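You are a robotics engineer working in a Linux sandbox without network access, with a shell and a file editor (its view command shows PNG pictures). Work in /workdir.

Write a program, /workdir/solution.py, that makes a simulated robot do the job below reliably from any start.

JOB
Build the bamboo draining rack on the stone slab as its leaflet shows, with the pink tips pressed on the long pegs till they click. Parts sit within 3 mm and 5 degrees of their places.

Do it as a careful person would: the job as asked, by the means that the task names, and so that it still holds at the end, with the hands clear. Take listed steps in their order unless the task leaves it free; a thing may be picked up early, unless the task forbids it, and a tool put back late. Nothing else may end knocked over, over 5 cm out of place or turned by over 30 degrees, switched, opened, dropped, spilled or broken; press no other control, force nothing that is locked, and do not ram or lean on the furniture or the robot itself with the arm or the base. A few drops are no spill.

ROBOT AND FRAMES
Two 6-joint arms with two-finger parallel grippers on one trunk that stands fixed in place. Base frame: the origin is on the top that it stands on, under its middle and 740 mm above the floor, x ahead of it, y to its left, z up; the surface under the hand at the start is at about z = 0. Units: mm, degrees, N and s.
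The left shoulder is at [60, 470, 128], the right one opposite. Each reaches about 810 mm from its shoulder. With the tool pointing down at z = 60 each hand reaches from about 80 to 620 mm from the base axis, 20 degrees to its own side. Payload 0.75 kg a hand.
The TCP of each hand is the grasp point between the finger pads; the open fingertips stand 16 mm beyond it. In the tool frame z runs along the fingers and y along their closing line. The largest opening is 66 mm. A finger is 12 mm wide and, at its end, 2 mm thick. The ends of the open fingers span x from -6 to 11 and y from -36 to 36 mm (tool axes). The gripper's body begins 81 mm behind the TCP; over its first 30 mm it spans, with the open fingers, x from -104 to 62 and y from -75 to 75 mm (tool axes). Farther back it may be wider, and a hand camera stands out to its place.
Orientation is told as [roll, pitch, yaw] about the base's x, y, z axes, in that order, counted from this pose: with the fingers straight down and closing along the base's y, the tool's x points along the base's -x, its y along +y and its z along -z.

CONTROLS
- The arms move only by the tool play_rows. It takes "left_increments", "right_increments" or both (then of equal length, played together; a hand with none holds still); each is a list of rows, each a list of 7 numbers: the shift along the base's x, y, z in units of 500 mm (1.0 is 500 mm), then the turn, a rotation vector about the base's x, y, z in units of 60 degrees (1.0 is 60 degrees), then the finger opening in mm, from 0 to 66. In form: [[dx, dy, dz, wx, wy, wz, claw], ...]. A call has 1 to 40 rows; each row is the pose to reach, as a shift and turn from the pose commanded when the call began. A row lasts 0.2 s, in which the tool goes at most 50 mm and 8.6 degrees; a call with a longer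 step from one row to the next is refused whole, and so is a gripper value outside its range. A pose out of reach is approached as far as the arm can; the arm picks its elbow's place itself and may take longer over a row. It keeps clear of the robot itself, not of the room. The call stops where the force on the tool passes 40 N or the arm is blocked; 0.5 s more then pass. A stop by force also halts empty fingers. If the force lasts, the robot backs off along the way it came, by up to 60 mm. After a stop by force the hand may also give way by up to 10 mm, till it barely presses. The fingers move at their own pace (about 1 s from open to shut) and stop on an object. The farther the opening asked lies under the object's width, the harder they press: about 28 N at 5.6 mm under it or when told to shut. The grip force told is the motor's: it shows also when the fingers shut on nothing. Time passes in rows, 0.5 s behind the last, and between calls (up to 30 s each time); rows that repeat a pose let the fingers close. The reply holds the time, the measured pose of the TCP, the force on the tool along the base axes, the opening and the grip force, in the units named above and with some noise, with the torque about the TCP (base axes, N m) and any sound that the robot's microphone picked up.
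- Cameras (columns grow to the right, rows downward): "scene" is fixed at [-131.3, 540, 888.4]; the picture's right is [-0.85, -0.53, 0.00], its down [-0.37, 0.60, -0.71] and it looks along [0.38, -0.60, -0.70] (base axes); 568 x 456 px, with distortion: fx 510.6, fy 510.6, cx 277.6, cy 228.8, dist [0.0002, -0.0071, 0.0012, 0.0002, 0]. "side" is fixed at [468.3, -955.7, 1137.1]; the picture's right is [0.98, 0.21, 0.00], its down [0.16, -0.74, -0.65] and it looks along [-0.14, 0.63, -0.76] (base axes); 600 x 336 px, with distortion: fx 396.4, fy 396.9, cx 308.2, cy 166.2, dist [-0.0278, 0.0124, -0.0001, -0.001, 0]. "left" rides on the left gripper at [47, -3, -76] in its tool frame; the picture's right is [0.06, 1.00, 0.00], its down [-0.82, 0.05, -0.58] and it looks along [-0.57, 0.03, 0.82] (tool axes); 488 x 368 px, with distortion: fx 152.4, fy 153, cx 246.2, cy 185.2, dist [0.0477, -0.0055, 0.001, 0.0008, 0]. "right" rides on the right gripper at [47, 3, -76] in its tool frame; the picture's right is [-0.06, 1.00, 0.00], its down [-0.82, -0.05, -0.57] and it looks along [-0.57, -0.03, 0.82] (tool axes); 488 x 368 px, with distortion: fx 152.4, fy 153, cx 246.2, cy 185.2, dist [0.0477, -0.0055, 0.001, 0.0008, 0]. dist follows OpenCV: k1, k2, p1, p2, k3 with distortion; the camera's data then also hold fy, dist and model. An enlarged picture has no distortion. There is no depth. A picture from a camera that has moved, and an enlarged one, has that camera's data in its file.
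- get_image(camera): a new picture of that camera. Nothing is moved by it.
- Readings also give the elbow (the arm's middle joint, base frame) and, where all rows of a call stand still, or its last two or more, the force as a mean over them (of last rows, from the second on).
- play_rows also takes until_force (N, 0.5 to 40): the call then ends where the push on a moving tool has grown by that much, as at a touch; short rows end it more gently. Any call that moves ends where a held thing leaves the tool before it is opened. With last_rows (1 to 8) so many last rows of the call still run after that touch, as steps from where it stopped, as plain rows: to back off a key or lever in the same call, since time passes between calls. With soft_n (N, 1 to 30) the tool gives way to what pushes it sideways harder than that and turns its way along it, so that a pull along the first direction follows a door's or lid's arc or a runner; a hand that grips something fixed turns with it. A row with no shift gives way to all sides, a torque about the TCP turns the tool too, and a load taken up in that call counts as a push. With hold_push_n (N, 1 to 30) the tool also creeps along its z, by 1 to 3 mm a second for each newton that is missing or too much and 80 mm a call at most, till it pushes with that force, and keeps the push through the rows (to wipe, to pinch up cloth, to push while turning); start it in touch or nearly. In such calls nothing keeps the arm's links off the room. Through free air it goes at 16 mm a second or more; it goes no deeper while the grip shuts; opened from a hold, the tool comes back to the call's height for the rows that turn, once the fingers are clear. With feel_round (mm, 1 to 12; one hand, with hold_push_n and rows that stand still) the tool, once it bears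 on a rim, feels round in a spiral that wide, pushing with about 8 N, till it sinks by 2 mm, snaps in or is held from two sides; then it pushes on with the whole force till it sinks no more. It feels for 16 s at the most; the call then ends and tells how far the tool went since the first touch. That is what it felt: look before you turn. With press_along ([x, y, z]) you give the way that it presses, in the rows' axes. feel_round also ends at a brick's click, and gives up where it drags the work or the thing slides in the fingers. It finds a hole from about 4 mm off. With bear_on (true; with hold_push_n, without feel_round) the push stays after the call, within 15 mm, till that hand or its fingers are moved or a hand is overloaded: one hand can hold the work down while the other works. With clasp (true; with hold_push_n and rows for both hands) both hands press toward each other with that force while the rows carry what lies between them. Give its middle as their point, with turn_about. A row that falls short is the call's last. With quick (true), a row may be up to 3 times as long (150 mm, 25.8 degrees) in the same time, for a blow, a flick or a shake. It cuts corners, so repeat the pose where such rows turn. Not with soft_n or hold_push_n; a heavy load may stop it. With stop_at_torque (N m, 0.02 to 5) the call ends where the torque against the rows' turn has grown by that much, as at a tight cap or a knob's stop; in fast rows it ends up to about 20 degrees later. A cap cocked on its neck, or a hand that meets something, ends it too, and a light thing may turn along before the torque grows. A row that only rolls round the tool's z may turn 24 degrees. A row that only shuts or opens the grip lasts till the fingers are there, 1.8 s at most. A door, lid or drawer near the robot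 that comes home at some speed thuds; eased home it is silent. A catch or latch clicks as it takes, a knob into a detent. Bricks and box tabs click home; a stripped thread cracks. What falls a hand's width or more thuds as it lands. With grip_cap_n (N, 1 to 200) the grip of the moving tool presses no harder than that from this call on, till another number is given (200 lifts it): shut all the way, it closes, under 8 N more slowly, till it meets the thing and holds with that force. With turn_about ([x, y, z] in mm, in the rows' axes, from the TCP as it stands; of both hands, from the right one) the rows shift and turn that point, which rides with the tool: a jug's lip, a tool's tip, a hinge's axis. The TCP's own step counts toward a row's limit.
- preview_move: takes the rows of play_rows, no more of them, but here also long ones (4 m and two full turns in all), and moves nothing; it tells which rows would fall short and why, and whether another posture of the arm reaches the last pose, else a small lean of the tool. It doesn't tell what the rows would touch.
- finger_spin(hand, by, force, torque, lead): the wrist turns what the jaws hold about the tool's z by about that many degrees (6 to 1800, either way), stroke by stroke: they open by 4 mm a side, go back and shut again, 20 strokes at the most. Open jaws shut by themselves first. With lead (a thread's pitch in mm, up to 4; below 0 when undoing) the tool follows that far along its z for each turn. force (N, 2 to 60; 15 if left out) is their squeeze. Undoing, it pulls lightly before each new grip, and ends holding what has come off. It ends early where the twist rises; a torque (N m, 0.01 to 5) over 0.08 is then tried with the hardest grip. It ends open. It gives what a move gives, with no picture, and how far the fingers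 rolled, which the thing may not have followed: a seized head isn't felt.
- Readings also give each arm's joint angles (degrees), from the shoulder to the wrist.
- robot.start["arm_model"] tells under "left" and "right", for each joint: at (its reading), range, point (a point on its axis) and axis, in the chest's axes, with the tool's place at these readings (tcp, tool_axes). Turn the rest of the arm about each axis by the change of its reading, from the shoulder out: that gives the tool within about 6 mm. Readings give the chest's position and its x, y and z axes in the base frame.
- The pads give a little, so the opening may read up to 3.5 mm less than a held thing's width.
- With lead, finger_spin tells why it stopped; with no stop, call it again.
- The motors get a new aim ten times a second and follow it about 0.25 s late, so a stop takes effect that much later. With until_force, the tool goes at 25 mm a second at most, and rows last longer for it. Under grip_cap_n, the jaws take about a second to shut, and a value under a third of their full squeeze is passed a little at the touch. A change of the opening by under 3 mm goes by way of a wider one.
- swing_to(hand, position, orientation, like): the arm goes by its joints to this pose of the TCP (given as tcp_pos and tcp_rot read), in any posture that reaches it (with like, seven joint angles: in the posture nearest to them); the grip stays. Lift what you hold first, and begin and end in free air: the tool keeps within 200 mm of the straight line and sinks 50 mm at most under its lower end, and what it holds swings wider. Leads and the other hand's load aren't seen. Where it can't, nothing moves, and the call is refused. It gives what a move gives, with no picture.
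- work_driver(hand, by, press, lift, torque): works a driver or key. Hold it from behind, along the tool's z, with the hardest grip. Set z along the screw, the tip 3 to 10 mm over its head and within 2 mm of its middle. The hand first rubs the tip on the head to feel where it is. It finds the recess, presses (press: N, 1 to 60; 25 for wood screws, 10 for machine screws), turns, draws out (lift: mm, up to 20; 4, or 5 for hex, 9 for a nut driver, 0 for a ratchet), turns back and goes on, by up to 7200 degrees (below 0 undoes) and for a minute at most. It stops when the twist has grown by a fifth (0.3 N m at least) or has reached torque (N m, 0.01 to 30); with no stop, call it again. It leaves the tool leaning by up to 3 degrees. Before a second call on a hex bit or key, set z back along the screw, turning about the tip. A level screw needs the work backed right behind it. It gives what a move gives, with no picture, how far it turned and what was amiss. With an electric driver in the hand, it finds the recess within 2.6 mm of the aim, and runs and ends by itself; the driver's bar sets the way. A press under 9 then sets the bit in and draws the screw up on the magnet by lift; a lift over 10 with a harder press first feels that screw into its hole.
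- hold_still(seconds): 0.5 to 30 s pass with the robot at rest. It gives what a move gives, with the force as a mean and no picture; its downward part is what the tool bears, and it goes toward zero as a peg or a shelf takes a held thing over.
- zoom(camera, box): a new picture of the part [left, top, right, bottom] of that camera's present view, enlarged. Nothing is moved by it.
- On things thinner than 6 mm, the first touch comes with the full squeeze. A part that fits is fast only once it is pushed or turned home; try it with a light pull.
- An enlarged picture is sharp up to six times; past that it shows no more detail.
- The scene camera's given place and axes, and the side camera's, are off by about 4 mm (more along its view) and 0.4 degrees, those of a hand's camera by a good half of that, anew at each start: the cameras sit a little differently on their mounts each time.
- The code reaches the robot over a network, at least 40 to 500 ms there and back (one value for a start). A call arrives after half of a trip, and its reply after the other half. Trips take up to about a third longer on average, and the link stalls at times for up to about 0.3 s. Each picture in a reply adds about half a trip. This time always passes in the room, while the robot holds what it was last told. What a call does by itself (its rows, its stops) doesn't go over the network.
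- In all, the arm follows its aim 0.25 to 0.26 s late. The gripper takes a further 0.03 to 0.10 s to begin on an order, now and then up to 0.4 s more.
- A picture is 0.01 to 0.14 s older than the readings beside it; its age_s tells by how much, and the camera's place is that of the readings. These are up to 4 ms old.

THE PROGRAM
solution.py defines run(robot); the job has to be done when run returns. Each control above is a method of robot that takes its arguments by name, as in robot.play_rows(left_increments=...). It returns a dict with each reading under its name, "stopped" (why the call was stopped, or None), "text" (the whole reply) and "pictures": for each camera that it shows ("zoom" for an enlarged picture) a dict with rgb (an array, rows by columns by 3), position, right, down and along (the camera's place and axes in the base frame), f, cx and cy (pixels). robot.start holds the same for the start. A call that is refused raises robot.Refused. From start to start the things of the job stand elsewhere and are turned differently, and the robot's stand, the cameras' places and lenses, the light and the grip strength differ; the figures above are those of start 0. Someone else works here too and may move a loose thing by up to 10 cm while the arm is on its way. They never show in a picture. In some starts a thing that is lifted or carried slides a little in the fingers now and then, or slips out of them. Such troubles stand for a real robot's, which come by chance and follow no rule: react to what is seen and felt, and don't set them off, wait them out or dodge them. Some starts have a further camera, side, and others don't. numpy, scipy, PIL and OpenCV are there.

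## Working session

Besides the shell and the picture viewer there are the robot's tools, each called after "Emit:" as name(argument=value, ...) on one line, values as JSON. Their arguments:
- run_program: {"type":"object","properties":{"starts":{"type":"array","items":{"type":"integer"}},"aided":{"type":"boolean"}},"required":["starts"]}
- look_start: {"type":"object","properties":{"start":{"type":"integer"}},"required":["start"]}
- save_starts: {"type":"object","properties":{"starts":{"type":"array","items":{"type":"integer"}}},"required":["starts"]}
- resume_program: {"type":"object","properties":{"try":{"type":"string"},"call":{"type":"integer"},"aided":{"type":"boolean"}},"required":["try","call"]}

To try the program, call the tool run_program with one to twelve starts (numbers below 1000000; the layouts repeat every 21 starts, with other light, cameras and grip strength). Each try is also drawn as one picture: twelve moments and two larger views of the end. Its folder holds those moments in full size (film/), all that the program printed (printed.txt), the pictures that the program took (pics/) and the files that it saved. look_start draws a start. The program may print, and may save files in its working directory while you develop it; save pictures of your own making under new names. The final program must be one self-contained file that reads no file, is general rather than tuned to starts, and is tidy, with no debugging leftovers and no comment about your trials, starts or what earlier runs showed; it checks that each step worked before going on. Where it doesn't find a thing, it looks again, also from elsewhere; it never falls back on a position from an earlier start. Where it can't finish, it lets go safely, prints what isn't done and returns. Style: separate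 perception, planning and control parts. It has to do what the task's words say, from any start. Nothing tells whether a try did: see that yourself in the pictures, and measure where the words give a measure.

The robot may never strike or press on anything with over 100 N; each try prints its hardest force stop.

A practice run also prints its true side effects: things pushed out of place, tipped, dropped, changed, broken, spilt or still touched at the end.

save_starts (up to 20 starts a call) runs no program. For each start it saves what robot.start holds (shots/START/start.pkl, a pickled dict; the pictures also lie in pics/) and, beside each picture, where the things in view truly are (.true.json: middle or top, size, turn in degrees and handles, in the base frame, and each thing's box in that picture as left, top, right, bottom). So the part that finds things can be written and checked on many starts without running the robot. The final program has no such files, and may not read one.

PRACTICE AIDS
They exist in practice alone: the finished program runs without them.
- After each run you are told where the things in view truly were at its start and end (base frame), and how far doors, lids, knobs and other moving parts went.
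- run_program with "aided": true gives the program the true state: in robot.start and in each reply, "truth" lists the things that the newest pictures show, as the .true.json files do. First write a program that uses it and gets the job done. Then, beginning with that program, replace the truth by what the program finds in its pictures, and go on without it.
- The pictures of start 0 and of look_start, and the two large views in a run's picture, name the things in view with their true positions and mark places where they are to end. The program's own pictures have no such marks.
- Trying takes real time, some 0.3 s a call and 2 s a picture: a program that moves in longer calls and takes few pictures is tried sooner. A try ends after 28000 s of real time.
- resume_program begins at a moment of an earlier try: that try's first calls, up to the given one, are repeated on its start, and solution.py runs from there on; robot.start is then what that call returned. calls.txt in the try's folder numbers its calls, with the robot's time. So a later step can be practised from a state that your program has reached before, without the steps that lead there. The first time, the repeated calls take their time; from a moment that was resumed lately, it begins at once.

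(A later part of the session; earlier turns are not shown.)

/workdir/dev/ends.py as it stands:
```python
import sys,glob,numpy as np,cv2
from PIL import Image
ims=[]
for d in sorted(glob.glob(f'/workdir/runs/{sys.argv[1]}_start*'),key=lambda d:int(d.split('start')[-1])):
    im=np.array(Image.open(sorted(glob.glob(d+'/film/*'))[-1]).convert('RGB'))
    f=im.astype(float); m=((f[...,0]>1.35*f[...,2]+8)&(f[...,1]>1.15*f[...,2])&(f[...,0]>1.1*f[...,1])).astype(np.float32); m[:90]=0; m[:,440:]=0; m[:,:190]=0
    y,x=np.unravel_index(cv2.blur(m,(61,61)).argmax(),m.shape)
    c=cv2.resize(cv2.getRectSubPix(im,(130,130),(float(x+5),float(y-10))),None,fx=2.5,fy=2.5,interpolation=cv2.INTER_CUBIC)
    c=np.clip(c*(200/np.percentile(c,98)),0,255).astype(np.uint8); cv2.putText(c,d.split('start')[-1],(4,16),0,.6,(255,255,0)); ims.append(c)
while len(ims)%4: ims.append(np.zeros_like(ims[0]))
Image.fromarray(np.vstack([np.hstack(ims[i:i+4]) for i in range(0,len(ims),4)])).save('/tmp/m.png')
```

Emit:
run_program(starts=[20,74,75,76,77,78,79,80,81,82], aided=false)

```text
start 20: the program ran to its end; ended at 1260 s after 688 calls; force stops 0; side effects: none; picture: runs/035_start20/film.png
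truly, at the start (base frame, mm): drip slab middle [296.0, -147.0, 11.0], turned -90.0 degrees; notched rail middle [436.0, -140.0, 19.0], turned -89.0 degrees; notched rail middle [477.0, -135.0, 19.0], turned -90.0 degrees; cross bar middle [189.0, 174.0, 10.0], turned 52.0 degrees; cross bar middle [282.0, 103.0, 10.0], turned -4.0 degrees; cross bar middle [126.0, -47.0, 10.0], turned -155.0 degrees; cross bar middle [345.0, 112.0, 10.0], turned 2.0 degrees; long peg middle [308.0, -375.0, 69.0], turned -93.0 degrees; long peg middle [349.0, -377.0, 69.0], turned -93.0 degrees; long peg middle [390.0, -379.0, 69.0], turned -93.0 degrees; long peg middle [431.0, -381.0, 69.0], turned -93.0 degrees; short peg middle [306.0, -419.0, 46.0], turned -93.0 degrees; short peg middle [347.0, -421.0, 46.0], turned -93.0 degrees; short peg middle [388.0, -423.0, 46.0], turned -93.0 degrees; short peg middle [429.0, -425.0, 46.0], turned -93.0 degrees; cup plate middle [431.0, 139.0, 7.0], turned -3.0 degrees
truly, at the end (base frame, mm): drip slab middle [296.0, -147.0, 11.0], turned -90.0 degrees; notched rail middle [245.0, -147.0, 33.0], turned -90.0 degrees; notched rail middle [345.0, -147.0, 33.0], turned -90.0 degrees; cross bar middle [295.0, -57.0, 34.0], turned 90.0 degrees; cross bar middle [296.0, -147.0, 34.0], turned -90.0 degrees; cross bar middle [295.0, -102.0, 34.0], turned 90.0 degrees; cross bar middle [295.0, -12.0, 34.0], turned -90.0 degrees; long peg middle [345.0, -12.0, 83.0], turned -42.0 degrees; long peg middle [245.0, -57.0, 83.0], turned -29.0 degrees; long peg middle [245.0, -12.0, 83.0], turned -37.0 degrees; long peg middle [345.0, -57.0, 83.0], turned 2.0 degrees; short peg middle [246.0, -147.0, 60.0], turned -103.0 degrees; short peg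 middle [345.0, -147.0, 60.0], turned -46.0 degrees; short peg middle [245.0, -102.0, 60.0], turned -14.0 degrees; short peg middle [345.0, -102.0, 60.0], turned 0.0 degrees; cup plate middle [295.0, -242.0, 45.0], turned -90.0 degrees
the rack is built

start 74: the program ran to its end; ended at 1444 s after 783 calls; force stops 0; side effects: none; picture: runs/035_start74/film.png
truly, at the start (base frame, mm): drip slab middle [306.0, -132.0, 11.0], turned -92.0 degrees; notched rail middle [436.0, -113.0, 19.0], turned -91.0 degrees; notched rail middle [477.0, -135.0, 19.0], turned -90.0 degrees; cross bar middle [176.0, 227.0, 10.0], turned 29.0 degrees; cross bar middle [331.0, 129.0, 10.0], turned 6.0 degrees; cross bar middle [121.0, -112.0, 10.0], turned 35.0 degrees; cross bar middle [280.0, 172.0, 10.0], turned 6.0 degrees; long peg middle [181.0, -355.0, 69.0], turned -85.0 degrees; long peg middle [221.0, -352.0, 69.0], turned -85.0 degrees; long peg middle [262.0, -348.0, 69.0], turned -85.0 degrees; long peg middle [303.0, -345.0, 69.0], turned -85.0 degrees; short peg middle [184.0, -399.0, 46.0], turned -85.0 degrees; short peg middle [225.0, -396.0, 46.0], turned -85.0 degrees; short peg middle [266.0, -392.0, 46.0], turned -85.0 degrees; short peg middle [307.0, -389.0, 46.0], turned -85.0 degrees; cup plate middle [451.0, 144.0, 7.0], turned 3.0 degrees
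truly, at the end (base frame, mm): drip slab middle [306.0, -132.0, 11.0], turned -92.0 degrees; notched rail middle [356.0, -134.0, 33.0], turned -92.0 degrees; notched rail middle [256.0, -130.0, 33.0], turned -92.0 degrees; cross bar middle [309.0, -42.0, 34.0], turned 88.0 degrees; cross bar middle [308.0, -87.0, 34.0], turned 88.0 degrees; cross bar middle [306.0, -132.0, 34.0], turned 88.0 degrees; cross bar middle [311.0, 3.0, 34.0], turned -92.0 degrees; long peg middle [259.0, -40.0, 83.0], turned 90.0 degrees; long peg middle [361.0, 1.0, 83.0], turned -1.0 degrees; long peg middle [354.0, -406.0, 69.0], turned -82.0 degrees; long peg middle [384.0, -408.0, 68.0], turned -103.0 degrees; short peg middle [265.0, -441.0, 46.0], turned -86.0 degrees; short peg middle [306.0, -443.0, 46.0], turned -82.0 degrees; short peg middle [347.0, -445.0, 46.0], turned -87.0 degrees; short peg middle [388.0, -446.0, 46.0], turned -96.0 degrees; cup plate middle [302.0, -227.0, 45.0], turned -92.0 degrees
setback: the rail doesn't go in
setback: the rail doesn't go in
setback: the rail doesn't go in
setback: the rail doesn't go in
setback: the rail doesn't go in
setback: the rail doesn't go in
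setback: the rail doesn't go in
setback: the rail doesn't go in
setback: the rail doesn't go in
setback: the rail doesn't go in
setback: the rail has slipped out of the fingers
setback: the holder isn't where it was
setback: the long peg isn't where it was
setback: the long peg has slid in the fingers
setback: the slab isn't where it was
setback: the long peg isn't where it was
setback: the long peg isn't where it was
setback: the long peg isn't where it was
setback: the long peg isn't where it was
setback: the long peg isn't where it was
setback: too many setbacks with a long peg; giving up
not in place: 2 x long peg, 4 x tip, 4 x short peg, 1 x cup

start 75: the program ran to its end; ended at 1173 s after 689 calls; force stops 0; side effects: none; picture: runs/035_start75/film.png
truly, at the start (base frame, mm): drip slab middle [303.0, -134.0, 11.0], turned -86.0 degrees; notched rail middle [430.0, -157.0, 19.0], turned -92.0 degrees; notched rail middle [477.0, -135.0, 19.0], turned -90.0 degrees; cross bar middle [154.0, 184.0, 10.0], turned -136.0 degrees; cross bar middle [272.0, 120.0, 10.0], turned -168.0 degrees; cross bar middle [140.0, -133.0, 10.0], turned 164.0 degrees; cross bar middle [344.0, 135.0, 10.0], turned -2.0 degrees; long peg middle [235.0, -355.0, 69.0], turned -95.0 degrees; long peg middle [276.0, -359.0, 69.0], turned -95.0 degrees; long peg middle [317.0, -363.0, 69.0], turned -95.0 degrees; long peg middle [357.0, -366.0, 69.0], turned -95.0 degrees; short peg middle [231.0, -399.0, 46.0], turned -95.0 degrees; short peg middle [272.0, -403.0, 46.0], turned -95.0 degrees; short peg middle [313.0, -406.0, 46.0], turned -95.0 degrees; short peg middle [354.0, -410.0, 46.0], turned -95.0 degrees; cup plate middle [458.0, 125.0,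 7.0], turned 3.0 degrees
truly, at the end (base frame, mm): drip slab middle [303.0, -134.0, 11.0], turned -86.0 degrees; notched rail middle [353.0, -130.0, 33.0], turned -86.0 degrees; notched rail middle [253.0, -138.0, 33.0], turned -86.0 degrees; cross bar middle [296.0, -44.0, 34.0], turned -86.0 degrees; cross bar middle [303.0, -134.0, 34.0], turned -86.0 degrees; cross bar middle [299.0, -89.0, 34.0], turned 94.0 degrees; cross bar middle [293.0, 1.0, 34.0], turned 94.0 degrees; long peg middle [343.0, 4.0, 83.0], turned -39.0 degrees; long peg middle [346.0, -41.0, 83.0], turned -37.0 degrees; long peg middle [246.0, -48.0, 83.0], turned -29.0 degrees; long peg middle [243.0, -3.0, 83.0], turned -27.0 degrees; short peg middle [349.0, -85.0, 60.0], turned -7.0 degrees; short peg middle [249.0, -93.0, 60.0], turned -9.0 degrees; short peg middle [253.0, -138.0, 60.0], turned -25.0 degrees; short peg middle [353.0, -130.0, 60.0], turned 5.0 degrees; cup plate middle [310.0, -229.0, 45.0], turned -86.0 degrees
setback: the plate isn't where it was
the rack is built

start 76: the program ran to its end; ended at 1239 s after 712 calls; force stops 0; side effects: none; picture: runs/035_start76/film.png
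truly, at the start (base frame, mm): drip slab middle [310.0, -129.0, 11.0], turned -90.0 degrees; notched rail middle [430.0, -143.0, 19.0], turned -92.0 degrees; notched rail middle [494.0, -153.0, 19.0], turned -89.0 degrees; cross bar middle [137.0, 213.0, 10.0], turned -155.0 degrees; cross bar middle [259.0, 164.0, 10.0], turned 22.0 degrees; cross bar middle [104.0, 12.0, 10.0], turned -163.0 degrees; cross bar middle [401.0, 140.0, 10.0], turned 13.0 degrees; long peg middle [185.0, -324.0, 69.0], turned -104.0 degrees; long peg middle [225.0, -333.0, 69.0], turned -104.0 degrees; long peg middle [264.0, -343.0, 69.0], turned -104.0 degrees; long peg middle [304.0, -353.0, 69.0], turned -104.0 degrees; short peg middle [174.0, -367.0, 46.0], turned -104.0 degrees; short peg middle [214.0, -376.0, 46.0], turned -104.0 degrees; short peg middle [254.0, -386.0, 46.0], turned -104.0 degrees; short peg middle [294.0, -395.0, 46.0], turned -104.0 degrees; cup plate middle [522.0, 166.0, 7.0], turned -82.0 degrees
truly, at the end (base frame, mm): drip slab middle [310.0, -129.0, 11.0], turned -90.0 degrees; notched rail middle [360.0, -129.0, 33.0], turned -90.0 degrees; notched rail middle [260.0, -129.0, 33.0], turned -90.0 degrees; cross bar middle [309.0, -39.0, 34.0], turned -90.0 degrees; cross bar middle [309.0, 6.0, 34.0], turned 90.0 degrees; cross bar middle [310.0, -129.0, 34.0], turned 90.0 degrees; cross bar middle [310.0, -84.0, 34.0], turned 90.0 degrees; long peg middle [359.0, 6.0, 83.0], turned -63.0 degrees; long peg middle [360.0, -39.0, 83.0], turned -29.0 degrees; long peg middle [259.0, 6.0, 83.0], turned -43.0 degrees; long peg middle [259.0, -39.0, 83.0], turned -46.0 degrees; short peg middle [168.0, -367.0, 46.0], turned -104.0 degrees; short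 peg middle [208.0, -378.0, 46.0], turned -104.0 degrees; short peg middle [248.0, -387.0, 46.0], turned -104.0 degrees; short peg middle [288.0, -398.0, 46.0], turned -92.0 degrees; cup plate middle [310.0, -224.0, 45.0], turned 91.0 degrees
setback: the short peg can't be made out in the hand
setback: the short peg can't be made out in the hand
setback: the short peg can't be made out in the hand
setback: the short peg can't be made out in the hand
setback: the short peg can't be made out in the hand
setback: the short peg can't be made out in the hand
setback: the short peg can't be made out in the hand
setback: the short peg can't be made out in the hand
setback: the short peg can't be made out in the hand
setback: the short peg can't be made out in the hand
setback: the short peg can't be made out in the hand
setback: the short peg can't be made out in the hand
setback: the short peg can't be made out in the hand
setback: the short peg can't be made out in the hand
setback: the short peg can't be made out in the hand
setback: the short peg can't be made out in the hand
setback: the short peg can't be made out in the hand
setback: the short peg can't be made out in the hand
setback: the short peg can't be made out in the hand
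setback: the short peg can't be made out in the hand
setback: too many setbacks with a short peg; giving up
setback: the short peg has slid in the fingers
not in place: 4 x short peg, 1 x cup

start 77: the program ran to its end; ended at 1362 s after 697 calls; force stops 0; side effects: none; picture: runs/035_start77/film.png
truly, at the start (base frame, mm): drip slab middle [315.0, -140.0, 11.0], turned -89.0 degrees; notched rail middle [437.0, -126.0, 19.0], turned -89.0 degrees; notched rail middle [490.0, -112.0, 19.0], turned -88.0 degrees; cross bar middle [235.0, 142.0, 10.0], turned 0.0 degrees; cross bar middle [336.0, 127.0, 10.0], turned 6.0 degrees; cross bar middle [155.0, 59.0, 10.0], turned -160.0 degrees; cross bar middle [411.0, 123.0, 10.0], turned -1.0 degrees; long peg middle [274.0, -359.0, 69.0], turned -118.0 degrees; long peg middle [310.0, -378.0, 69.0], turned -118.0 degrees; long peg middle [346.0, -397.0, 69.0], turned -118.0 degrees; long peg middle [382.0, -416.0, 69.0], turned -118.0 degrees; short peg middle [253.0, -398.0, 46.0], turned -118.0 degrees; short peg middle [289.0, -417.0, 46.0], turned -118.0 degrees; short peg middle [326.0, -436.0, 46.0], turned -118.0 degrees; short peg middle [362.0, -455.0, 46.0], turned -118.0 degrees; cup plate middle [522.0, 161.0, 7.0], turned -118.0 degrees
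truly, at the end (base frame, mm): drip slab middle [315.0, -140.0, 11.0], turned -89.0 degrees; notched rail middle [365.0, -139.0, 33.0], turned -90.0 degrees; notched rail middle [265.0, -140.0, 33.0], turned -90.0 degrees; cross bar middle [315.0, -139.0, 34.0], turned 91.0 degrees; cross bar middle [314.0, -49.0, 34.0], turned 90.0 degrees; cross bar middle [315.0, -94.0, 34.0], turned -89.0 degrees; cross bar middle [314.0, -4.0, 34.0], turned -90.0 degrees; long peg middle [364.0, -4.0, 83.0], turned -41.0 degrees; long peg middle [364.0, -49.0, 83.0], turned -28.0 degrees; long peg middle [264.0, -5.0, 83.0], turned -30.0 degrees; long peg middle [264.0, -50.0, 83.0], turned -31.0 degrees; short peg middle [365.0, -94.0, 60.0], turned -14.0 degrees; short peg middle [265.0, -95.0, 60.0], turned -12.0 degrees; short peg middle [365.0, -139.0, 60.0], turned 167.0 degrees; short peg middle [265.0, -140.0, 60.0], turned -58.0 degrees; cup plate middle [315.0, -235.0, 45.0], turned 91.0 degrees
setback: the right arm was stopped: stopped in row 11 (right hand): the held thing left the tool; the commanded pose is now the measured one
the rack is built

start 78: the program ran to its end; ended at 1271 s after 703 calls; force stops 0; side effects: none; picture: runs/035_start78/film.png
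truly, at the start (base frame, mm): drip slab middle [300.0, -135.0, 11.0], turned -90.0 degrees; notched rail middle [429.0, -138.0, 19.0], turned -91.0 degrees; notched rail middle [476.0, -119.0, 19.0], turned -91.0 degrees; cross bar middle [125.0, 136.0, 10.0], turned 156.0 degrees; cross bar middle [191.0, 40.0, 10.0], turned 180.0 degrees; cross bar middle [126.0, -127.0, 10.0], turned -17.0 degrees; cross bar middle [294.0, 128.0, 10.0], turned 4.0 degrees; long peg middle [254.0, -384.0, 69.0], turned -83.0 degrees; long peg middle [295.0, -379.0, 69.0], turned -83.0 degrees; long peg middle [336.0, -375.0, 69.0], turned -83.0 degrees; long peg middle [376.0, -370.0, 69.0], turned -83.0 degrees; short peg middle [259.0, -428.0, 46.0], turned -83.0 degrees; short peg middle [300.0, -423.0, 46.0], turned -83.0 degrees; short peg middle [341.0, -419.0, 46.0], turned -83.0 degrees; short peg middle [381.0, -414.0, 46.0], turned -83.0 degrees; cup plate middle [505.0, 173.0, 7.0], turned -166.0 degrees
truly, at the end (base frame, mm): drip slab middle [300.0, -135.0, 11.0], turned -90.0 degrees; notched rail middle [350.0, -135.0, 33.0], turned -90.0 degrees; notched rail middle [250.0, -135.0, 33.0], turned -90.0 degrees; cross bar middle [300.0, 0.0, 34.0], turned -90.0 degrees; cross bar middle [300.0, -90.0, 34.0], turned 90.0 degrees; cross bar middle [300.0, -135.0, 34.0], turned -90.0 degrees; cross bar middle [300.0, -45.0, 34.0], turned 90.0 degrees; long peg middle [350.0, 0.0, 83.0], turned -42.0 degrees; long peg middle [350.0, -45.0, 83.0], turned -15.0 degrees; long peg middle [250.0, 0.0, 83.0], turned -15.0 degrees; long peg middle [250.0, -45.0, 83.0], turned -29.0 degrees; short peg middle [350.0, -90.0, 60.0], turned 1.0 degrees; short peg middle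 [250.0, -90.0, 60.0], turned 1.0 degrees; short peg middle [250.0, -135.0, 60.0], turned -14.0 degrees; short peg middle [350.0, -135.0, 60.0], turned -14.0 degrees; cup plate middle [300.0, -230.0, 45.0], turned -90.0 degrees
setback: the bar isn't where it was
setback: the left arm was stopped: stopped in row 15 (left hand): the held thing left the tool; the commanded pose is now the measured one
the rack is built

start 79: the program ran to its end; ended at 1181 s after 677 calls; force stops 0; side effects: none; picture: runs/035_start79/film.png
truly, at the start (base frame, mm): drip slab middle [300.0, -135.0, 11.0], turned -90.0 degrees; notched rail middle [425.0, -127.0, 19.0], turned -93.0 degrees; notched rail middle [491.0, -142.0, 19.0], turned -94.0 degrees; cross bar middle [255.0, 174.0, 10.0], turned 8.0 degrees; cross bar middle [126.0, 44.0, 10.0], turned -136.0 degrees; cross bar middle [305.0, 120.0, 10.0], turned 2.0 degrees; cross bar middle [374.0, 141.0, 10.0], turned -5.0 degrees; long peg middle [250.0, -374.0, 69.0], turned -105.0 degrees; long peg middle [289.0, -384.0, 69.0], turned -105.0 degrees; long peg middle [329.0, -395.0, 69.0], turned -105.0 degrees; long peg middle [369.0, -405.0, 69.0], turned -105.0 degrees; short peg middle [238.0, -416.0, 46.0], turned -105.0 degrees; short peg middle [278.0, -427.0, 46.0], turned -105.0 degrees; short peg middle [318.0, -437.0, 46.0], turned -105.0 degrees; short peg middle [357.0, -447.0, 46.0], turned -105.0 degrees; cup plate middle [516.0, 188.0, 7.0], turned -157.0 degrees
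truly, at the end (base frame, mm): drip slab middle [300.0, -135.0, 11.0], turned -90.0 degrees; notched rail middle [350.0, -135.0, 33.0], turned -90.0 degrees; notched rail middle [250.0, -135.0, 33.0], turned -90.0 degrees; cross bar middle [300.0, -45.0, 34.0], turned 90.0 degrees; cross bar middle [300.0, -135.0, 34.0], turned 90.0 degrees; cross bar middle [300.0, -90.0, 34.0], turned 90.0 degrees; cross bar middle [299.0, 0.0, 34.0], turned 90.0 degrees; long peg middle [349.0, 0.0, 83.0], turned -42.0 degrees; long peg middle [249.0, 0.0, 83.0], turned -13.0 degrees; long peg middle [350.0, -45.0, 83.0], turned -41.0 degrees; long peg middle [250.0, -45.0, 83.0], turned -34.0 degrees; short peg middle [350.0, -90.0, 60.0], turned -12.0 degrees; short peg middle [249.0, -90.0, 60.0], turned -12.0 degrees; short peg middle [250.0, -135.0, 60.0], turned -48.0 degrees; short peg middle [350.0, -135.0, 60.0], turned -14.0 degrees; cup plate middle [300.0, -230.0, 45.0], turned 90.0 degrees
the rack is built

start 80: the program ran to its end; ended at 1201 s after 685 calls; force stops 0; side effects: none; picture: runs/035_start80/film.png
truly, at the start (base frame, mm): drip slab middle [299.0, -142.0, 11.0], turned -92.0 degrees; notched rail middle [427.0, -150.0, 19.0], turned -86.0 degrees; notched rail middle [488.0, -115.0, 19.0], turned -88.0 degrees; cross bar middle [234.0, 139.0, 10.0], turned 8.0 degrees; cross bar middle [282.0, 130.0, 10.0], turned 0.0 degrees; cross bar middle [405.0, 114.0, 10.0], turned 16.0 degrees; cross bar middle [151.0, 10.0, 10.0], turned -18.0 degrees; long peg middle [202.0, -353.0, 69.0], turned -86.0 degrees; long peg middle [243.0, -350.0, 69.0], turned -86.0 degrees; long peg middle [284.0, -347.0, 69.0], turned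 -86.0 degrees; long peg middle [325.0, -344.0, 69.0], turned -86.0 degrees; short peg middle [205.0, -397.0, 46.0], turned -86.0 degrees; short peg middle [246.0, -394.0, 46.0], turned -86.0 degrees; short peg middle [287.0, -391.0, 46.0], turned -86.0 degrees; short peg middle [328.0, -388.0, 46.0], turned -86.0 degrees; cup plate middle [527.0, 149.0, 7.0], turned 80.0 degrees
truly, at the end (base frame, mm): drip slab middle [299.0, -142.0, 11.0], turned -92.0 degrees; notched rail middle [348.0, -144.0, 33.0], turned -92.0 degrees; notched rail middle [249.0, -140.0, 33.0], turned -92.0 degrees; cross bar middle [300.0, -97.0, 34.0], turned 88.0 degrees; cross bar middle [303.0, -7.0, 34.0], turned -92.0 degrees; cross bar middle [301.0, -52.0, 34.0], turned 88.0 degrees; cross bar middle [298.0, -142.0, 34.0], turned -92.0 degrees; long peg middle [353.0, -9.0, 83.0], turned -44.0 degrees; long peg middle [351.0, -54.0, 83.0], turned -29.0 degrees; long peg middle [253.0, -5.0, 83.0], turned -29.0 degrees; long peg middle [251.0, -50.0, 83.0], turned -30.0 degrees; short peg middle [350.0, -99.0, 60.0], turned -14.0 degrees; short peg middle [250.0, -95.0, 60.0], turned -16.0 degrees; short peg middle [248.0, -140.0, 60.0], turned -31.0 degrees; short peg middle [348.0, -144.0, 60.0], turned -12.0 degrees; cup plate middle [295.0, -237.0, 45.0], turned -92.0 degrees
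the rack is built

start 81: the program ran to its end; ended at 1481 s after 767 calls; force stops 0; side effects: none; picture: runs/035_start81/film.png
truly, at the start (base frame, mm): drip slab middle [282.0, -145.0, 11.0], turned -91.0 degrees; notched rail middle [398.0, -112.0, 19.0], turned -90.0 degrees; notched rail middle [457.0, -154.0, 19.0], turned -87.0 degrees; cross bar middle [149.0, -47.0, 10.0], turned 165.0 degrees; cross bar middle [203.0, 131.0, 10.0], turned -150.0 degrees; cross bar middle [305.0, 173.0, 10.0], turned -9.0 degrees; cross bar middle [417.0, 158.0, 10.0], turned -6.0 degrees; long peg middle [248.0, -341.0, 69.0], turned -91.0 degrees; long peg middle [289.0, -341.0, 69.0], turned -91.0 degrees; long peg middle [330.0, -342.0, 69.0], turned -91.0 degrees; long peg middle [371.0, -343.0, 69.0], turned -91.0 degrees; short peg middle [247.0, -385.0, 46.0], turned -91.0 degrees; short peg middle [288.0, -385.0, 46.0], turned -91.0 degrees; short peg middle [329.0, -386.0, 46.0], turned -91.0 degrees; short peg middle [370.0, -387.0, 46.0], turned -91.0 degrees; cup plate middle [508.0, 149.0, 7.0], turned -22.0 degrees
truly, at the end (base frame, mm): drip slab middle [282.0, -145.0, 11.0], turned -91.0 degrees; notched rail middle [232.0, -145.0, 33.0], turned -91.0 degrees; notched rail middle [332.0, -146.0, 33.0], turned -91.0 degrees; cross bar middle [285.0, -10.0, 34.0], turned 89.0 degrees; cross bar middle [282.0, -145.0, 34.0], turned -91.0 degrees; cross bar middle [283.0, -100.0, 34.0], turned -91.0 degrees; cross bar middle [284.0, -55.0, 34.0], turned 89.0 degrees; long peg middle [335.0, -11.0, 83.0], turned -43.0 degrees; long peg middle [234.0, -55.0, 83.0], turned -49.0 degrees; long peg middle [235.0, -10.0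, 83.0], turned -15.0 degrees; long peg middle [334.0, -56.0, 83.0], turned -16.0 degrees; short peg middle [333.0, -101.0, 60.0], turned -13.0 degrees; short peg middle [233.0, -100.0, 60.0], turned -15.0 degrees; short peg middle [232.0, -144.0, 60.0], turned -12.0 degrees; short peg middle [332.0, -146.0, 60.0], turned -28.0 degrees; cup plate middle [280.0, -240.0, 45.0], turned -91.0 degrees
setback: the bar isn't where it was
the rack is built

start 82: the program ran to its end; ended at 1258 s after 730 calls; force stops 0; side effects: none; picture: runs/035_start82/film.png
truly, at the start (base frame, mm): drip slab middle [274.0, -131.0, 11.0], turned -92.0 degrees; notched rail middle [402.0, -116.0, 19.0], turned -91.0 degrees; notched rail middle [468.0, -49.0, 19.0], turned 96.0 degrees; cross bar middle [206.0, 162.0, 10.0], turned -5.0 degrees; cross bar middle [257.0, 172.0, 10.0], turned 8.0 degrees; cross bar middle [352.0, 141.0, 10.0], turned -1.0 degrees; cross bar middle [91.0, -10.0, 10.0], turned -178.0 degrees; long peg middle [256.0, -345.0, 69.0], turned -95.0 degrees; long peg middle [297.0, -348.0, 69.0], turned -95.0 degrees; long peg middle [338.0, -352.0, 69.0], turned -95.0 degrees; long peg middle [379.0, -355.0, 69.0], turned -95.0 degrees; short peg middle [253.0, -389.0, 46.0], turned -95.0 degrees; short peg middle [294.0, -392.0, 46.0], turned -95.0 degrees; short peg middle [335.0, -396.0, 46.0], turned -95.0 degrees; short peg middle [375.0, -399.0, 46.0], turned -95.0 degrees; cup plate middle [498.0, 190.0, 7.0], turned -87.0 degrees
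truly, at the end (base frame, mm): drip slab middle [274.0, -131.0, 11.0], turned -92.0 degrees; notched rail middle [223.0, -129.0, 33.0], turned -92.0 degrees; notched rail middle [323.0, -133.0, 33.0], turned -92.0 degrees; cross bar middle [274.0, -131.0, 34.0], turned 88.0 degrees; cross bar middle [275.0, -86.0, 34.0], turned -92.0 degrees; cross bar middle [276.0, -41.0, 34.0], turned 88.0 degrees; cross bar middle [278.0, 4.0, 34.0], turned -92.0 degrees; long peg middle [328.0, 2.0, 83.0], turned -45.0 degrees; long peg middle [227.0, -40.0, 83.0], turned -49.0 degrees; long peg middle [326.0, -43.0, 83.0], turned -1.0 degrees; long peg middle [228.0, 5.0, 83.0], turned -18.0 degrees; short peg middle [325.0, -88.0, 60.0], turned -13.0 degrees; short peg middle [225.0, -84.0, 60.0], turned -14.0 degrees; short peg middle [223.0, -129.0, 60.0], turned -31.0 degrees; short peg middle [323.0, -133.0, 60.0], turned -29.0 degrees; cup plate middle [270.0, -226.0, 45.0], turned 88.0 degrees
setback: the right arm doesn't get to its aim
the rack is built
```

```bash
cd /workdir; ls runs/035_start74 runs/035_start74/pics | head -30; ls runs/035_start74/pics | wc -l; head -c 1200 runs/035_start74/calls.txt; python3 dev/ends.py 035
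```

```text
runs/035_start74:
calls.txt
film
film.png
pics
printed.txt
solution.py

runs/035_start74/pics:
000_left.json
000_left.png
000_right.json
000_right.png
000_scene.json
000_scene.png
000_side.json
000_side.png
006_zoom.json
006_zoom.png
007_right.json
007_right.png
011_zoom.json
011_zoom.png
012_right.json
012_right.png
016_zoom.json
016_zoom.png
017_right.json
017_right.png
021_right.json
558
1 2.7 s play_rows
2 3.5 s swing_to
3 6.0 s play_rows
4 6.9 s swing_to
5 7.0 s zoom
6 7.2 s get_image
7 11.4 s play_rows
8 12.3 s swing_to
9 12.4 s zoom
10 12.6 s get_image
11 17.5 s play_rows
12 18.3 s swing_to
13 18.5 s zoom
14 18.7 s get_image
15 22.2 s play_rows
16 23.0 s swing_to
17 23.2 s get_image
18 26.1 s play_rows
19 27.0 s swing_to
20 30.2 s play_rows
21 30.4 s get_image
22 33.8 s play_rows
23 34.6 s swing_to
24 37.7 s play_rows
25 37.8 s get_image
26 40.5 s play_rows
27 41.4 s swing_to
28 41.5 s get_image
29 44.0 s play_rows
30 44.9 s swing_to
31 45.0 s zoom
32 45.2 s get_image
33 46.8 s play_rows
34 47.7 s swing_to
35 49.8 s play_rows
36 50.7 s swing_to
37 50.8 s get_image
38 53.2 s play_rows
39 54.1 s swing_to
40 57.2 s play_rows
41 57.3 s get_image
42 59.8 s play_rows
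43 60.6 s swing_to
44 60.8 s get_image
45 63.5 s play_rows
46 64.3 s swing_to
47 64.5 s zoom
48 64.7 s get_image
49 67.2 s play_rows
50 68.0 s swing_to
51 68.2 s zoom
52 68.4 s get_image
53 84.3 s play_rows
54 85.2 s swing_to
55 88.9 s play_rows
56 89.8 s swing_to
57 89.9 s get_image
58 90.2 s zoom
59 96.8 s play_rows
60 97.6 s swing_to
61 97.8 s get_image
62 98.1 s zoom
63 107.2 s play_rows
64 108.2 s p
```

View /tmp/m.png

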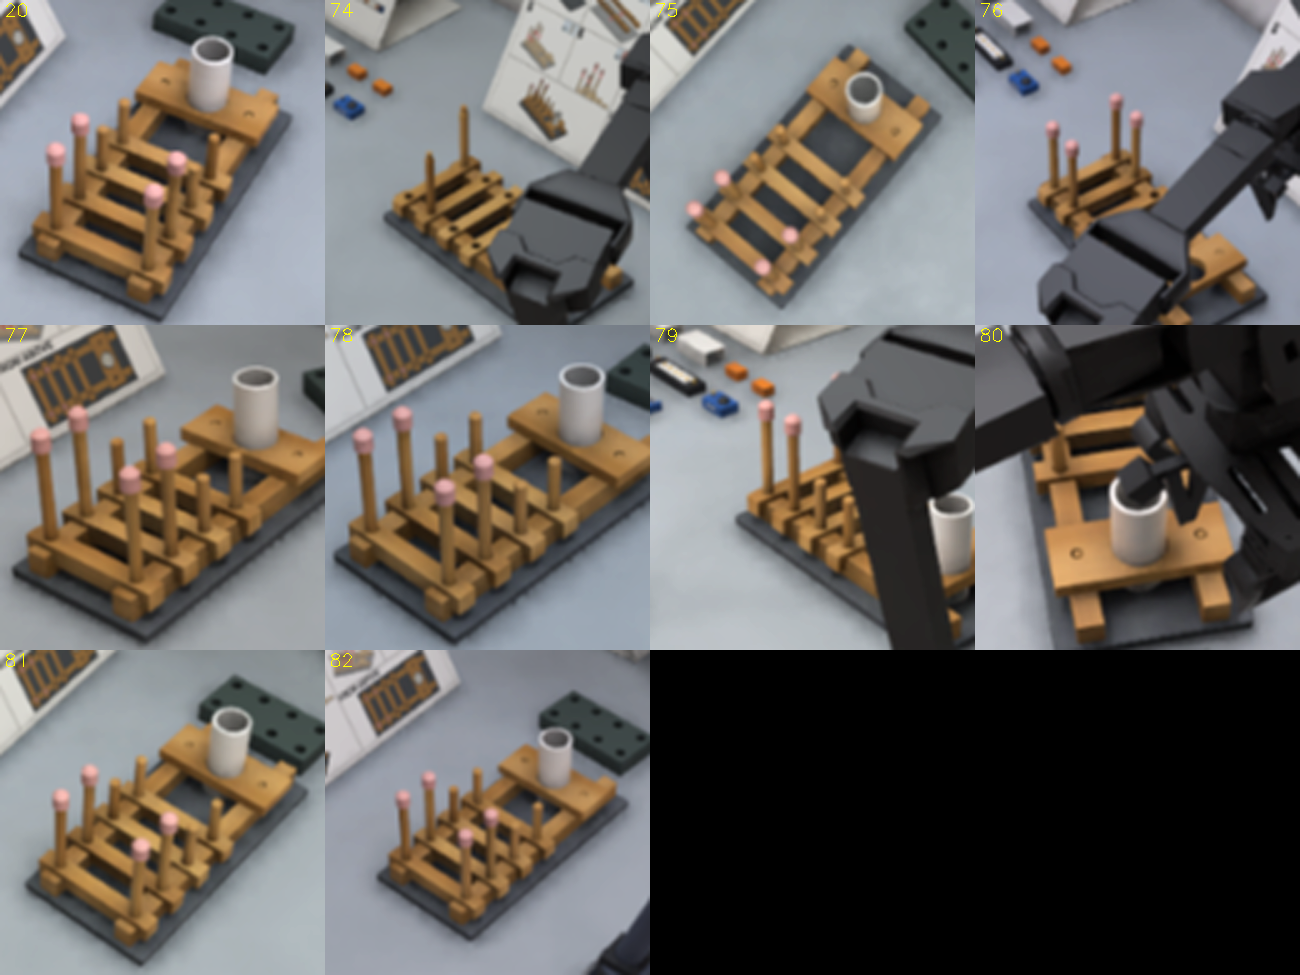

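```bash
cd /workdir && cat dev/ends.py; cat dev/mont.py; ls runs/035_start79/film; awk '{printf "%s:%s ",$1,substr($4,1,2)}' runs/035_start74/calls.txt | cut -c300-2200
```

```text
import sys,glob,numpy as np,cv2
from PIL import Image
ims=[]
for d in sorted(glob.glob(f'/workdir/runs/{sys.argv[1]}_start*'),key=lambda d:int(d.split('start')[-1])):
    im=np.array(Image.open(sorted(glob.glob(d+'/film/*'))[-1]).convert('RGB'))
    f=im.astype(float); m=((f[...,0]>1.35*f[...,2]+8)&(f[...,1]>1.15*f[...,2])&(f[...,0]>1.1*f[...,1])).astype(np.float32); m[:90]=0; m[:,440:]=0; m[:,:190]=0
    y,x=np.unravel_index(cv2.blur(m,(61,61)).argmax(),m.shape)
    c=cv2.resize(cv2.getRectSubPix(im,(130,130),(float(x+5),float(y-10))),None,fx=2.5,fy=2.5,interpolation=cv2.INTER_CUBIC)
    c=np.clip(c*(200/np.percentile(c,98)),0,255).astype(np.uint8); cv2.putText(c,d.split('start')[-1],(4,16),0,.6,(255,255,0)); ims.append(c)
while len(ims)%4: ims.append(np.zeros_like(ims[0]))
Image.fromarray(np.vstack([np.hstack(ims[i:i+4]) for i in range(0,len(ims),4)])).save('/tmp/m.png')
#!/usr/bin/env python3
import sys,os
from PIL import Image, ImageDraw
def mont(files,out='/tmp/m.png',cols=3,scale=1.0):
    ims=[Image.open(f).convert('RGB') for f in files]
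    w=int(max(i.width for i in ims)*scale);h=int(max(i.height for i in ims)*scale)
    rows=(len(ims)+cols-1)//cols
    W=Image.new('RGB',(w*cols,h*rows))
    for j,(im,f) in enumerate(zip(ims,files)):
        im=im.resize((int(im.width*scale),int(im.height*scale)),Image.LANCZOS)
        ImageDraw.Draw(im).text((2,2),os.path.basename(f)[:-4],fill=(255,255,0))
        W.paste(im,((j%cols)*w,(j//cols)*h))
    W.save(out)
if __name__=='__main__':
    mont(sys.argv[3:],cols=int(sys.argv[1]),scale=float(sys.argv[2]))
00_0s.png
01_41s.png
02_92s.png
03_131s.png
04_189s.png
05_264s.png
06_422s.png
07_585s.png
08_773s.png
09_903s.png
10_1057s.png
11_1181s.png
:ge 53:pl 54:sw 55:pl 56:sw 57:ge 58:zo 59:pl 60:sw 61:ge 62:zo 63:pl 64:pl 65:sw 66:ge 67:zo 68:pl 69:sw 70:ge 71:zo 72:pl 73:sw 74:ge 75:zo 76:pr 77:pr 78:pl 79:sw 80:ge 81:zo 82:pl 83:pl 84:pl 85:pl 86:pl 87:pl 88:sw 89:ge 90:zo 91:pl 92:sw 93:ge 94:zo 95:pl 96:zo 97:pl 98:pl 99:pl 100:pl 101:sw 102:pr 103:pl 104:sw 105:ge 106:zo 107:pl 108:sw 109:ge 110:zo 111:pl 112:zo 113:pl 114:pl 115:pl 116:pl 117:sw 118:pr 119:pl 120:sw 121:ge 122:zo 123:pl 124:sw 125:ge 126:zo 127:pl 128:zo 129:pl 130:pl 131:pl 132:pl 133:sw 134:pr 135:pl 136:sw 137:ge 138:zo 139:pl 140:sw 141:ge 142:zo 143:pl 144:zo 145:pl 146:pl 147:pl 148:pl 149:sw 150:pr 151:pl 152:sw 153:ge 154:zo 155:pl 156:sw 157:ge 158:zo 159:pl 160:zo 161:pl 162:pl 163:pl 164:pl 165:sw 166:pr 167:pl 168:sw 169:ge 170:zo 171:pl 172:sw 173:ge 174:zo 175:pl 176:zo 177:pl 178:pl 179:pl 180:pl 181:pl 182:sw 183:pr 184:pl 185:sw 186:ge 187:zo 188:pl 189:sw 190:ge 191:zo 192:pl 193:zo 194:pl 195:pl 196:pl 197:pl 198:pl 199:pl 200:sw 201:pr 202:pl 203:sw 204:ge 205:zo 206:pl 207:sw 208:ge 209:zo 210:pl 211:zo 212:pl 213:pl 214:pl 215:pl 216:sw 217:pr 218:pl 219:sw 220:ge 221:ge 222:pl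 223:sw 224:ge 225:zo 226:pl 227:zo 228:pl 229:pl 230:pl 231:pl 232:pl 233:sw 234:pr 235:pl 236:sw 237:ge 238:ge 239:pl 240:sw 241:ge 242:zo 243:pl 244:zo 245:pl 246:pl 247:pl 248:pl 249:sw 250:pr 251:pl 252:sw 253:pl 254:pl 255:sw 256:ge 257:zo 258:zo 259:zo 260:zo 261:pl 262:sw 263:ge 264:zo 265:zo 266:zo 267:zo 268:pl 269:sw 270:ge 271:zo 272:zo 273:zo 274:zo 275:pr 276:pr 277:pl 278:sw 279:ge 280:zo 281:pl 282:pl 283:pl 284:sw 285:ge 286:zo 287:pl 288:sw 289:ge 290:zo 291:pl 292:zo 293:pl 294:pl 295:pl 296:pl 297:pl 298:pl 299:sw 300:zo 301:pr 302:pr 303:pl 304:sw 305:ge 306:zo 307:pl 308:pl 309:pl 310:sw 311:ge 312:zo 313:pl 314:sw 315:ge 316:zo 317:pl 318:zo 319:pl 320:pl 321:pl 322:pl 323:pl 324:pl 325:sw 326:zo 327:pr 328:pr 329:pl 330:s
```

```bash
cd /workdir/runs/035_start74/pics && ls | grep png | awk -F_ '$1>=79 && $1<=130' | tr '\n' ' '; python3 /workdir/dev/mont.py 4 0.85 081_*.png 082_*.png 090_*.png 091_*.png 094_*.png 095_*.png 097_*.png 106_*.png 107_*.png 110_*.png 111_*.png 113_*.png
```

```text
080_right.png 081_zoom.png 085_right.png 086_zoom.png 090_right.png 091_zoom.png 097_right.png 098_zoom.png 108_right.png 109_zoom.png 113_right.png 114_zoom.png 116_zoom.png 127_right.png 128_zoom.png Traceback (most recent call last):
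  File "/workdir/dev/mont.py", line 15, in <module>
    mont(sys.argv[3:],cols=int(sys.argv[1]),scale=float(sys.argv[2]))
    ~~~~^^^^^^^^^^^^^^^^^^^^^^^^^^^^^^^^^^^^^^^^^^^^^^^^^^^^^^^^^^^^^
  File "/workdir/dev/mont.py", line 5, in mont
    ims=[Image.open(f).convert('RGB') for f in files]
         ~~~~~~~~~~^^^
    fp = builtins.open(filename, "rb")
FileNotFoundError: [Errno 2] No such file or directory: '082_*.png'
```

View /tmp/m.png

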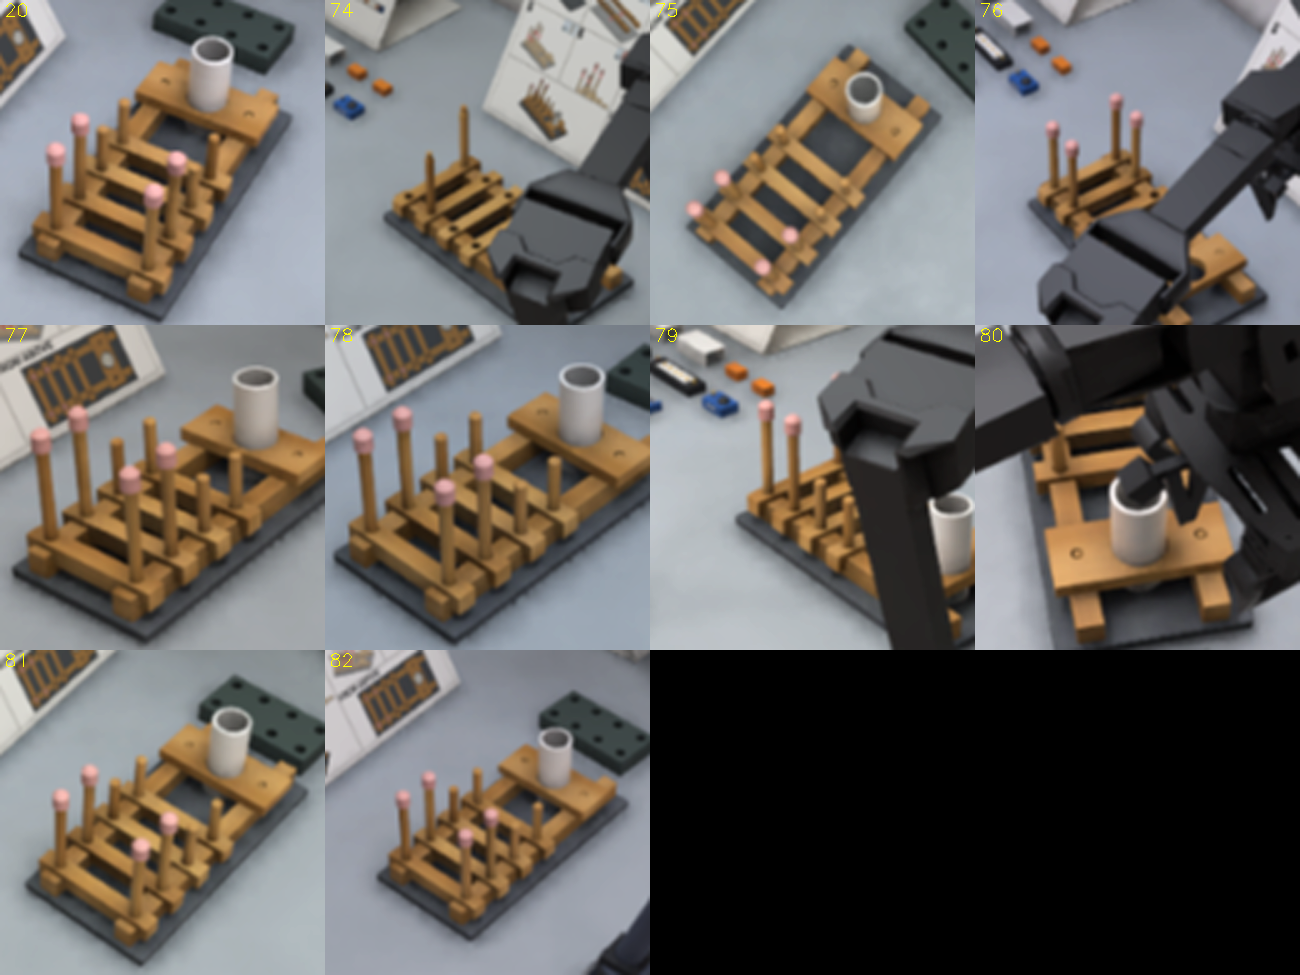

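```bash
cd /workdir/runs/035_start74/pics && python3 /workdir/dev/mont.py 4 0.85 085_*.png 086_*.png 097_*.png 098_*.png 108_*.png 109_*.png 113_*.png 114_*.png 116_*.png 127_*.png 128_*.png && cp /tmp/m.png /tmp/m1.png; cd ../../035_start76/pics; ls | grep png | tail -100 | tr '\n' ' '
```

```text
399_zoom.png 410_zoom.png 416_right.png 417_zoom.png 424_right.png 425_zoom.png 428_right.png 429_zoom.png 431_zoom.png 440_zoom.png 445_right.png 446_zoom.png 454_right.png 455_zoom.png 458_right.png 459_zoom.png 462_zoom.png 471_zoom.png 478_left.png 479_zoom.png 487_left.png 488_zoom.png 491_left.png 492_zoom.png 494_zoom.png 511_zoom.png 518_right.png 519_zoom.png 527_right.png 528_zoom.png 531_right.png 532_zoom.png 534_zoom.png 547_zoom.png 552_right.png 553_zoom.png 559_right.png 560_zoom.png 563_right.png 564_zoom.png 566_zoom.png 579_zoom.png 584_right.png 585_zoom.png 590_right.png 591_zoom.png 594_right.png 595_zoom.png 597_zoom.png 608_zoom.png 613_right.png 614_zoom.png 622_right.png 623_zoom.png 628_right.png 629_zoom.png 634_right.png 635_zoom.png 640_right.png 641_zoom.png 647_right.png 648_zoom.png 653_right.png 654_zoom.png 659_right.png 660_zoom.png 665_right.png 666_zoom.png 671_right.png 672_zoom.png 677_right.png 678_zoom.png 683_right.png 684_zoom.png 689_right.png 690_zoom.png 695_right.png 696_zoom.png 702_right.png 703_zoom.png 708_right.png 709_zoom.png 714_right.png 715_zoom.png 720_right.png 721_zoom.png 726_right.png 727_zoom.png 732_right.png 733_zoom.png 738_right.png 739_zoom.png 744_right.png 745_zoom.png 749_right.png 750_zoom.png 753_right.png 754_zoom.png 757_zoom.png 768_zoom.png 
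```

View /tmp/m1.png

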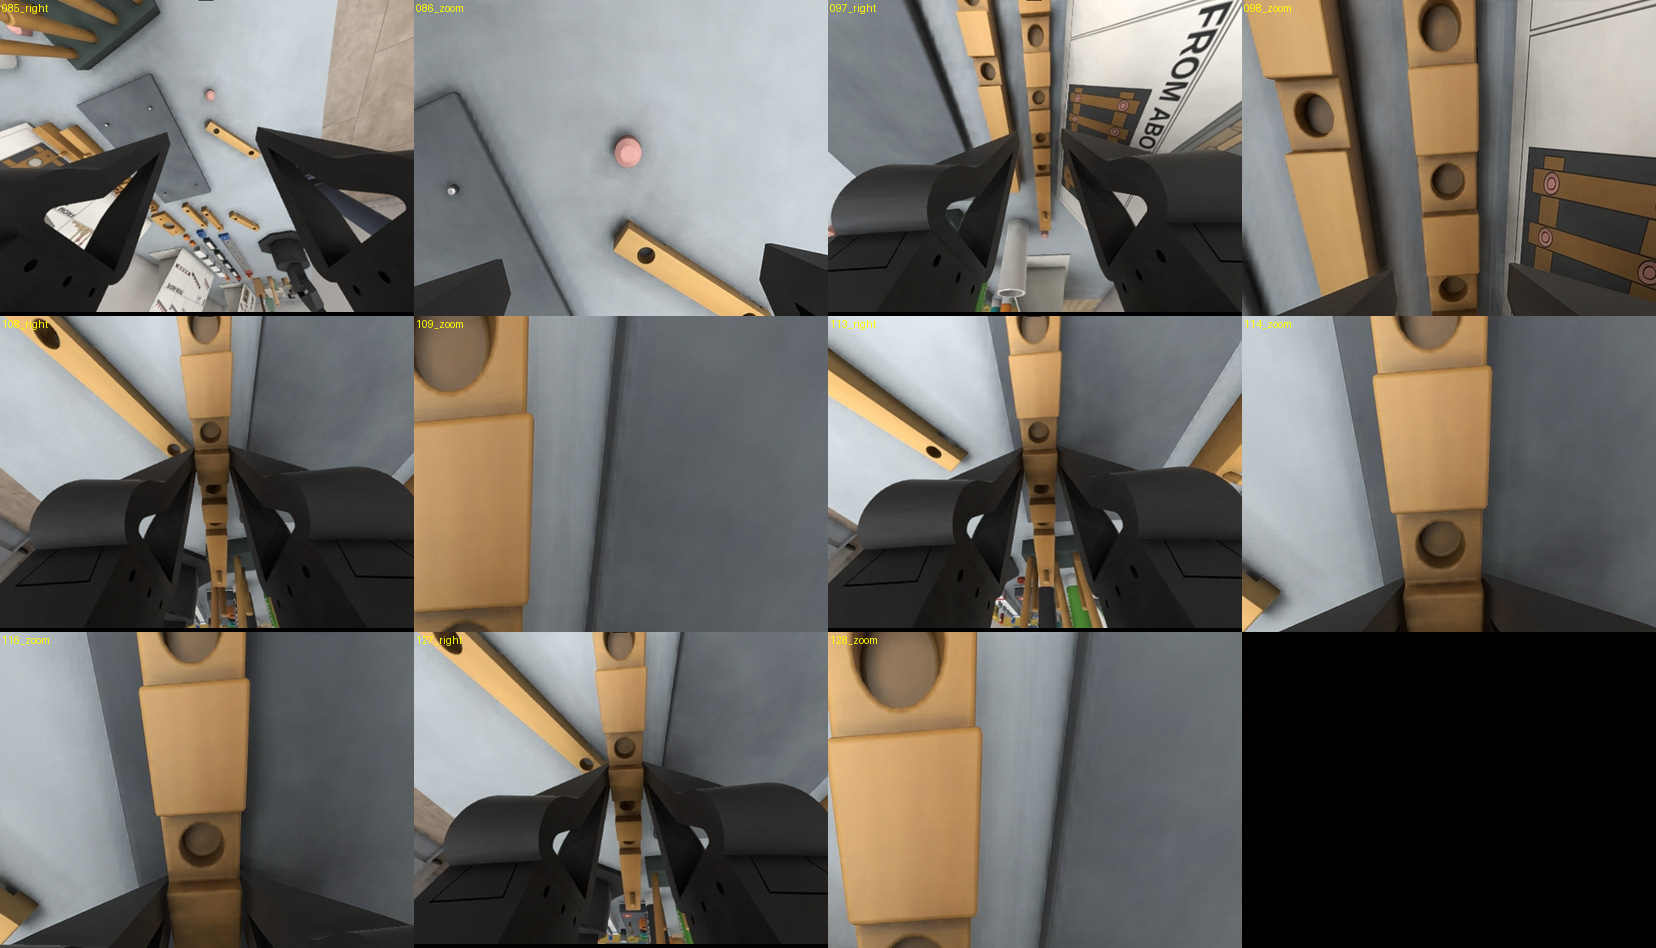

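```bash
cd /workdir/runs/035_start74/pics && ls | grep png | awk -F_ '$1>=128 && $1<=345' | tr '\n' ' '; cd ../../035_start76/pics; python3 /workdir/dev/mont.py 4 0.85 613_*.png 614_*.png 622_*.png 623_*.png 634_*.png 635_*.png 749_*.png 750_*.png
```

```text
128_zoom.png 131_right.png 132_zoom.png 135_zoom.png 145_right.png 146_zoom.png 149_right.png 150_zoom.png 153_zoom.png 163_right.png 164_zoom.png 167_right.png 168_zoom.png 171_zoom.png 181_right.png 182_zoom.png 185_right.png 186_zoom.png 188_zoom.png 199_right.png 200_zoom.png 203_right.png 204_zoom.png 206_zoom.png 217_right.png 218_zoom.png 222_right.png 223_zoom.png 225_zoom.png 237_right.png 238_zoom.png 241_right.png 242_zoom.png 245_zoom.png 255_right.png 256_right.png 259_right.png 260_zoom.png 262_zoom.png 273_right.png 274_right.png 277_right.png 278_zoom.png 280_zoom.png 293_right.png 294_zoom.png 295_zoom.png 296_zoom.png 297_zoom.png 300_right.png 301_zoom.png 302_zoom.png 303_zoom.png 304_zoom.png 308_right.png 309_zoom.png 310_zoom.png 311_zoom.png 312_zoom.png 317_right.png 318_zoom.png 324_right.png 325_zoom.png 328_right.png 329_zoom.png 331_zoom.png 339_zoom.png 344_right.png 345_zoom.png 
```

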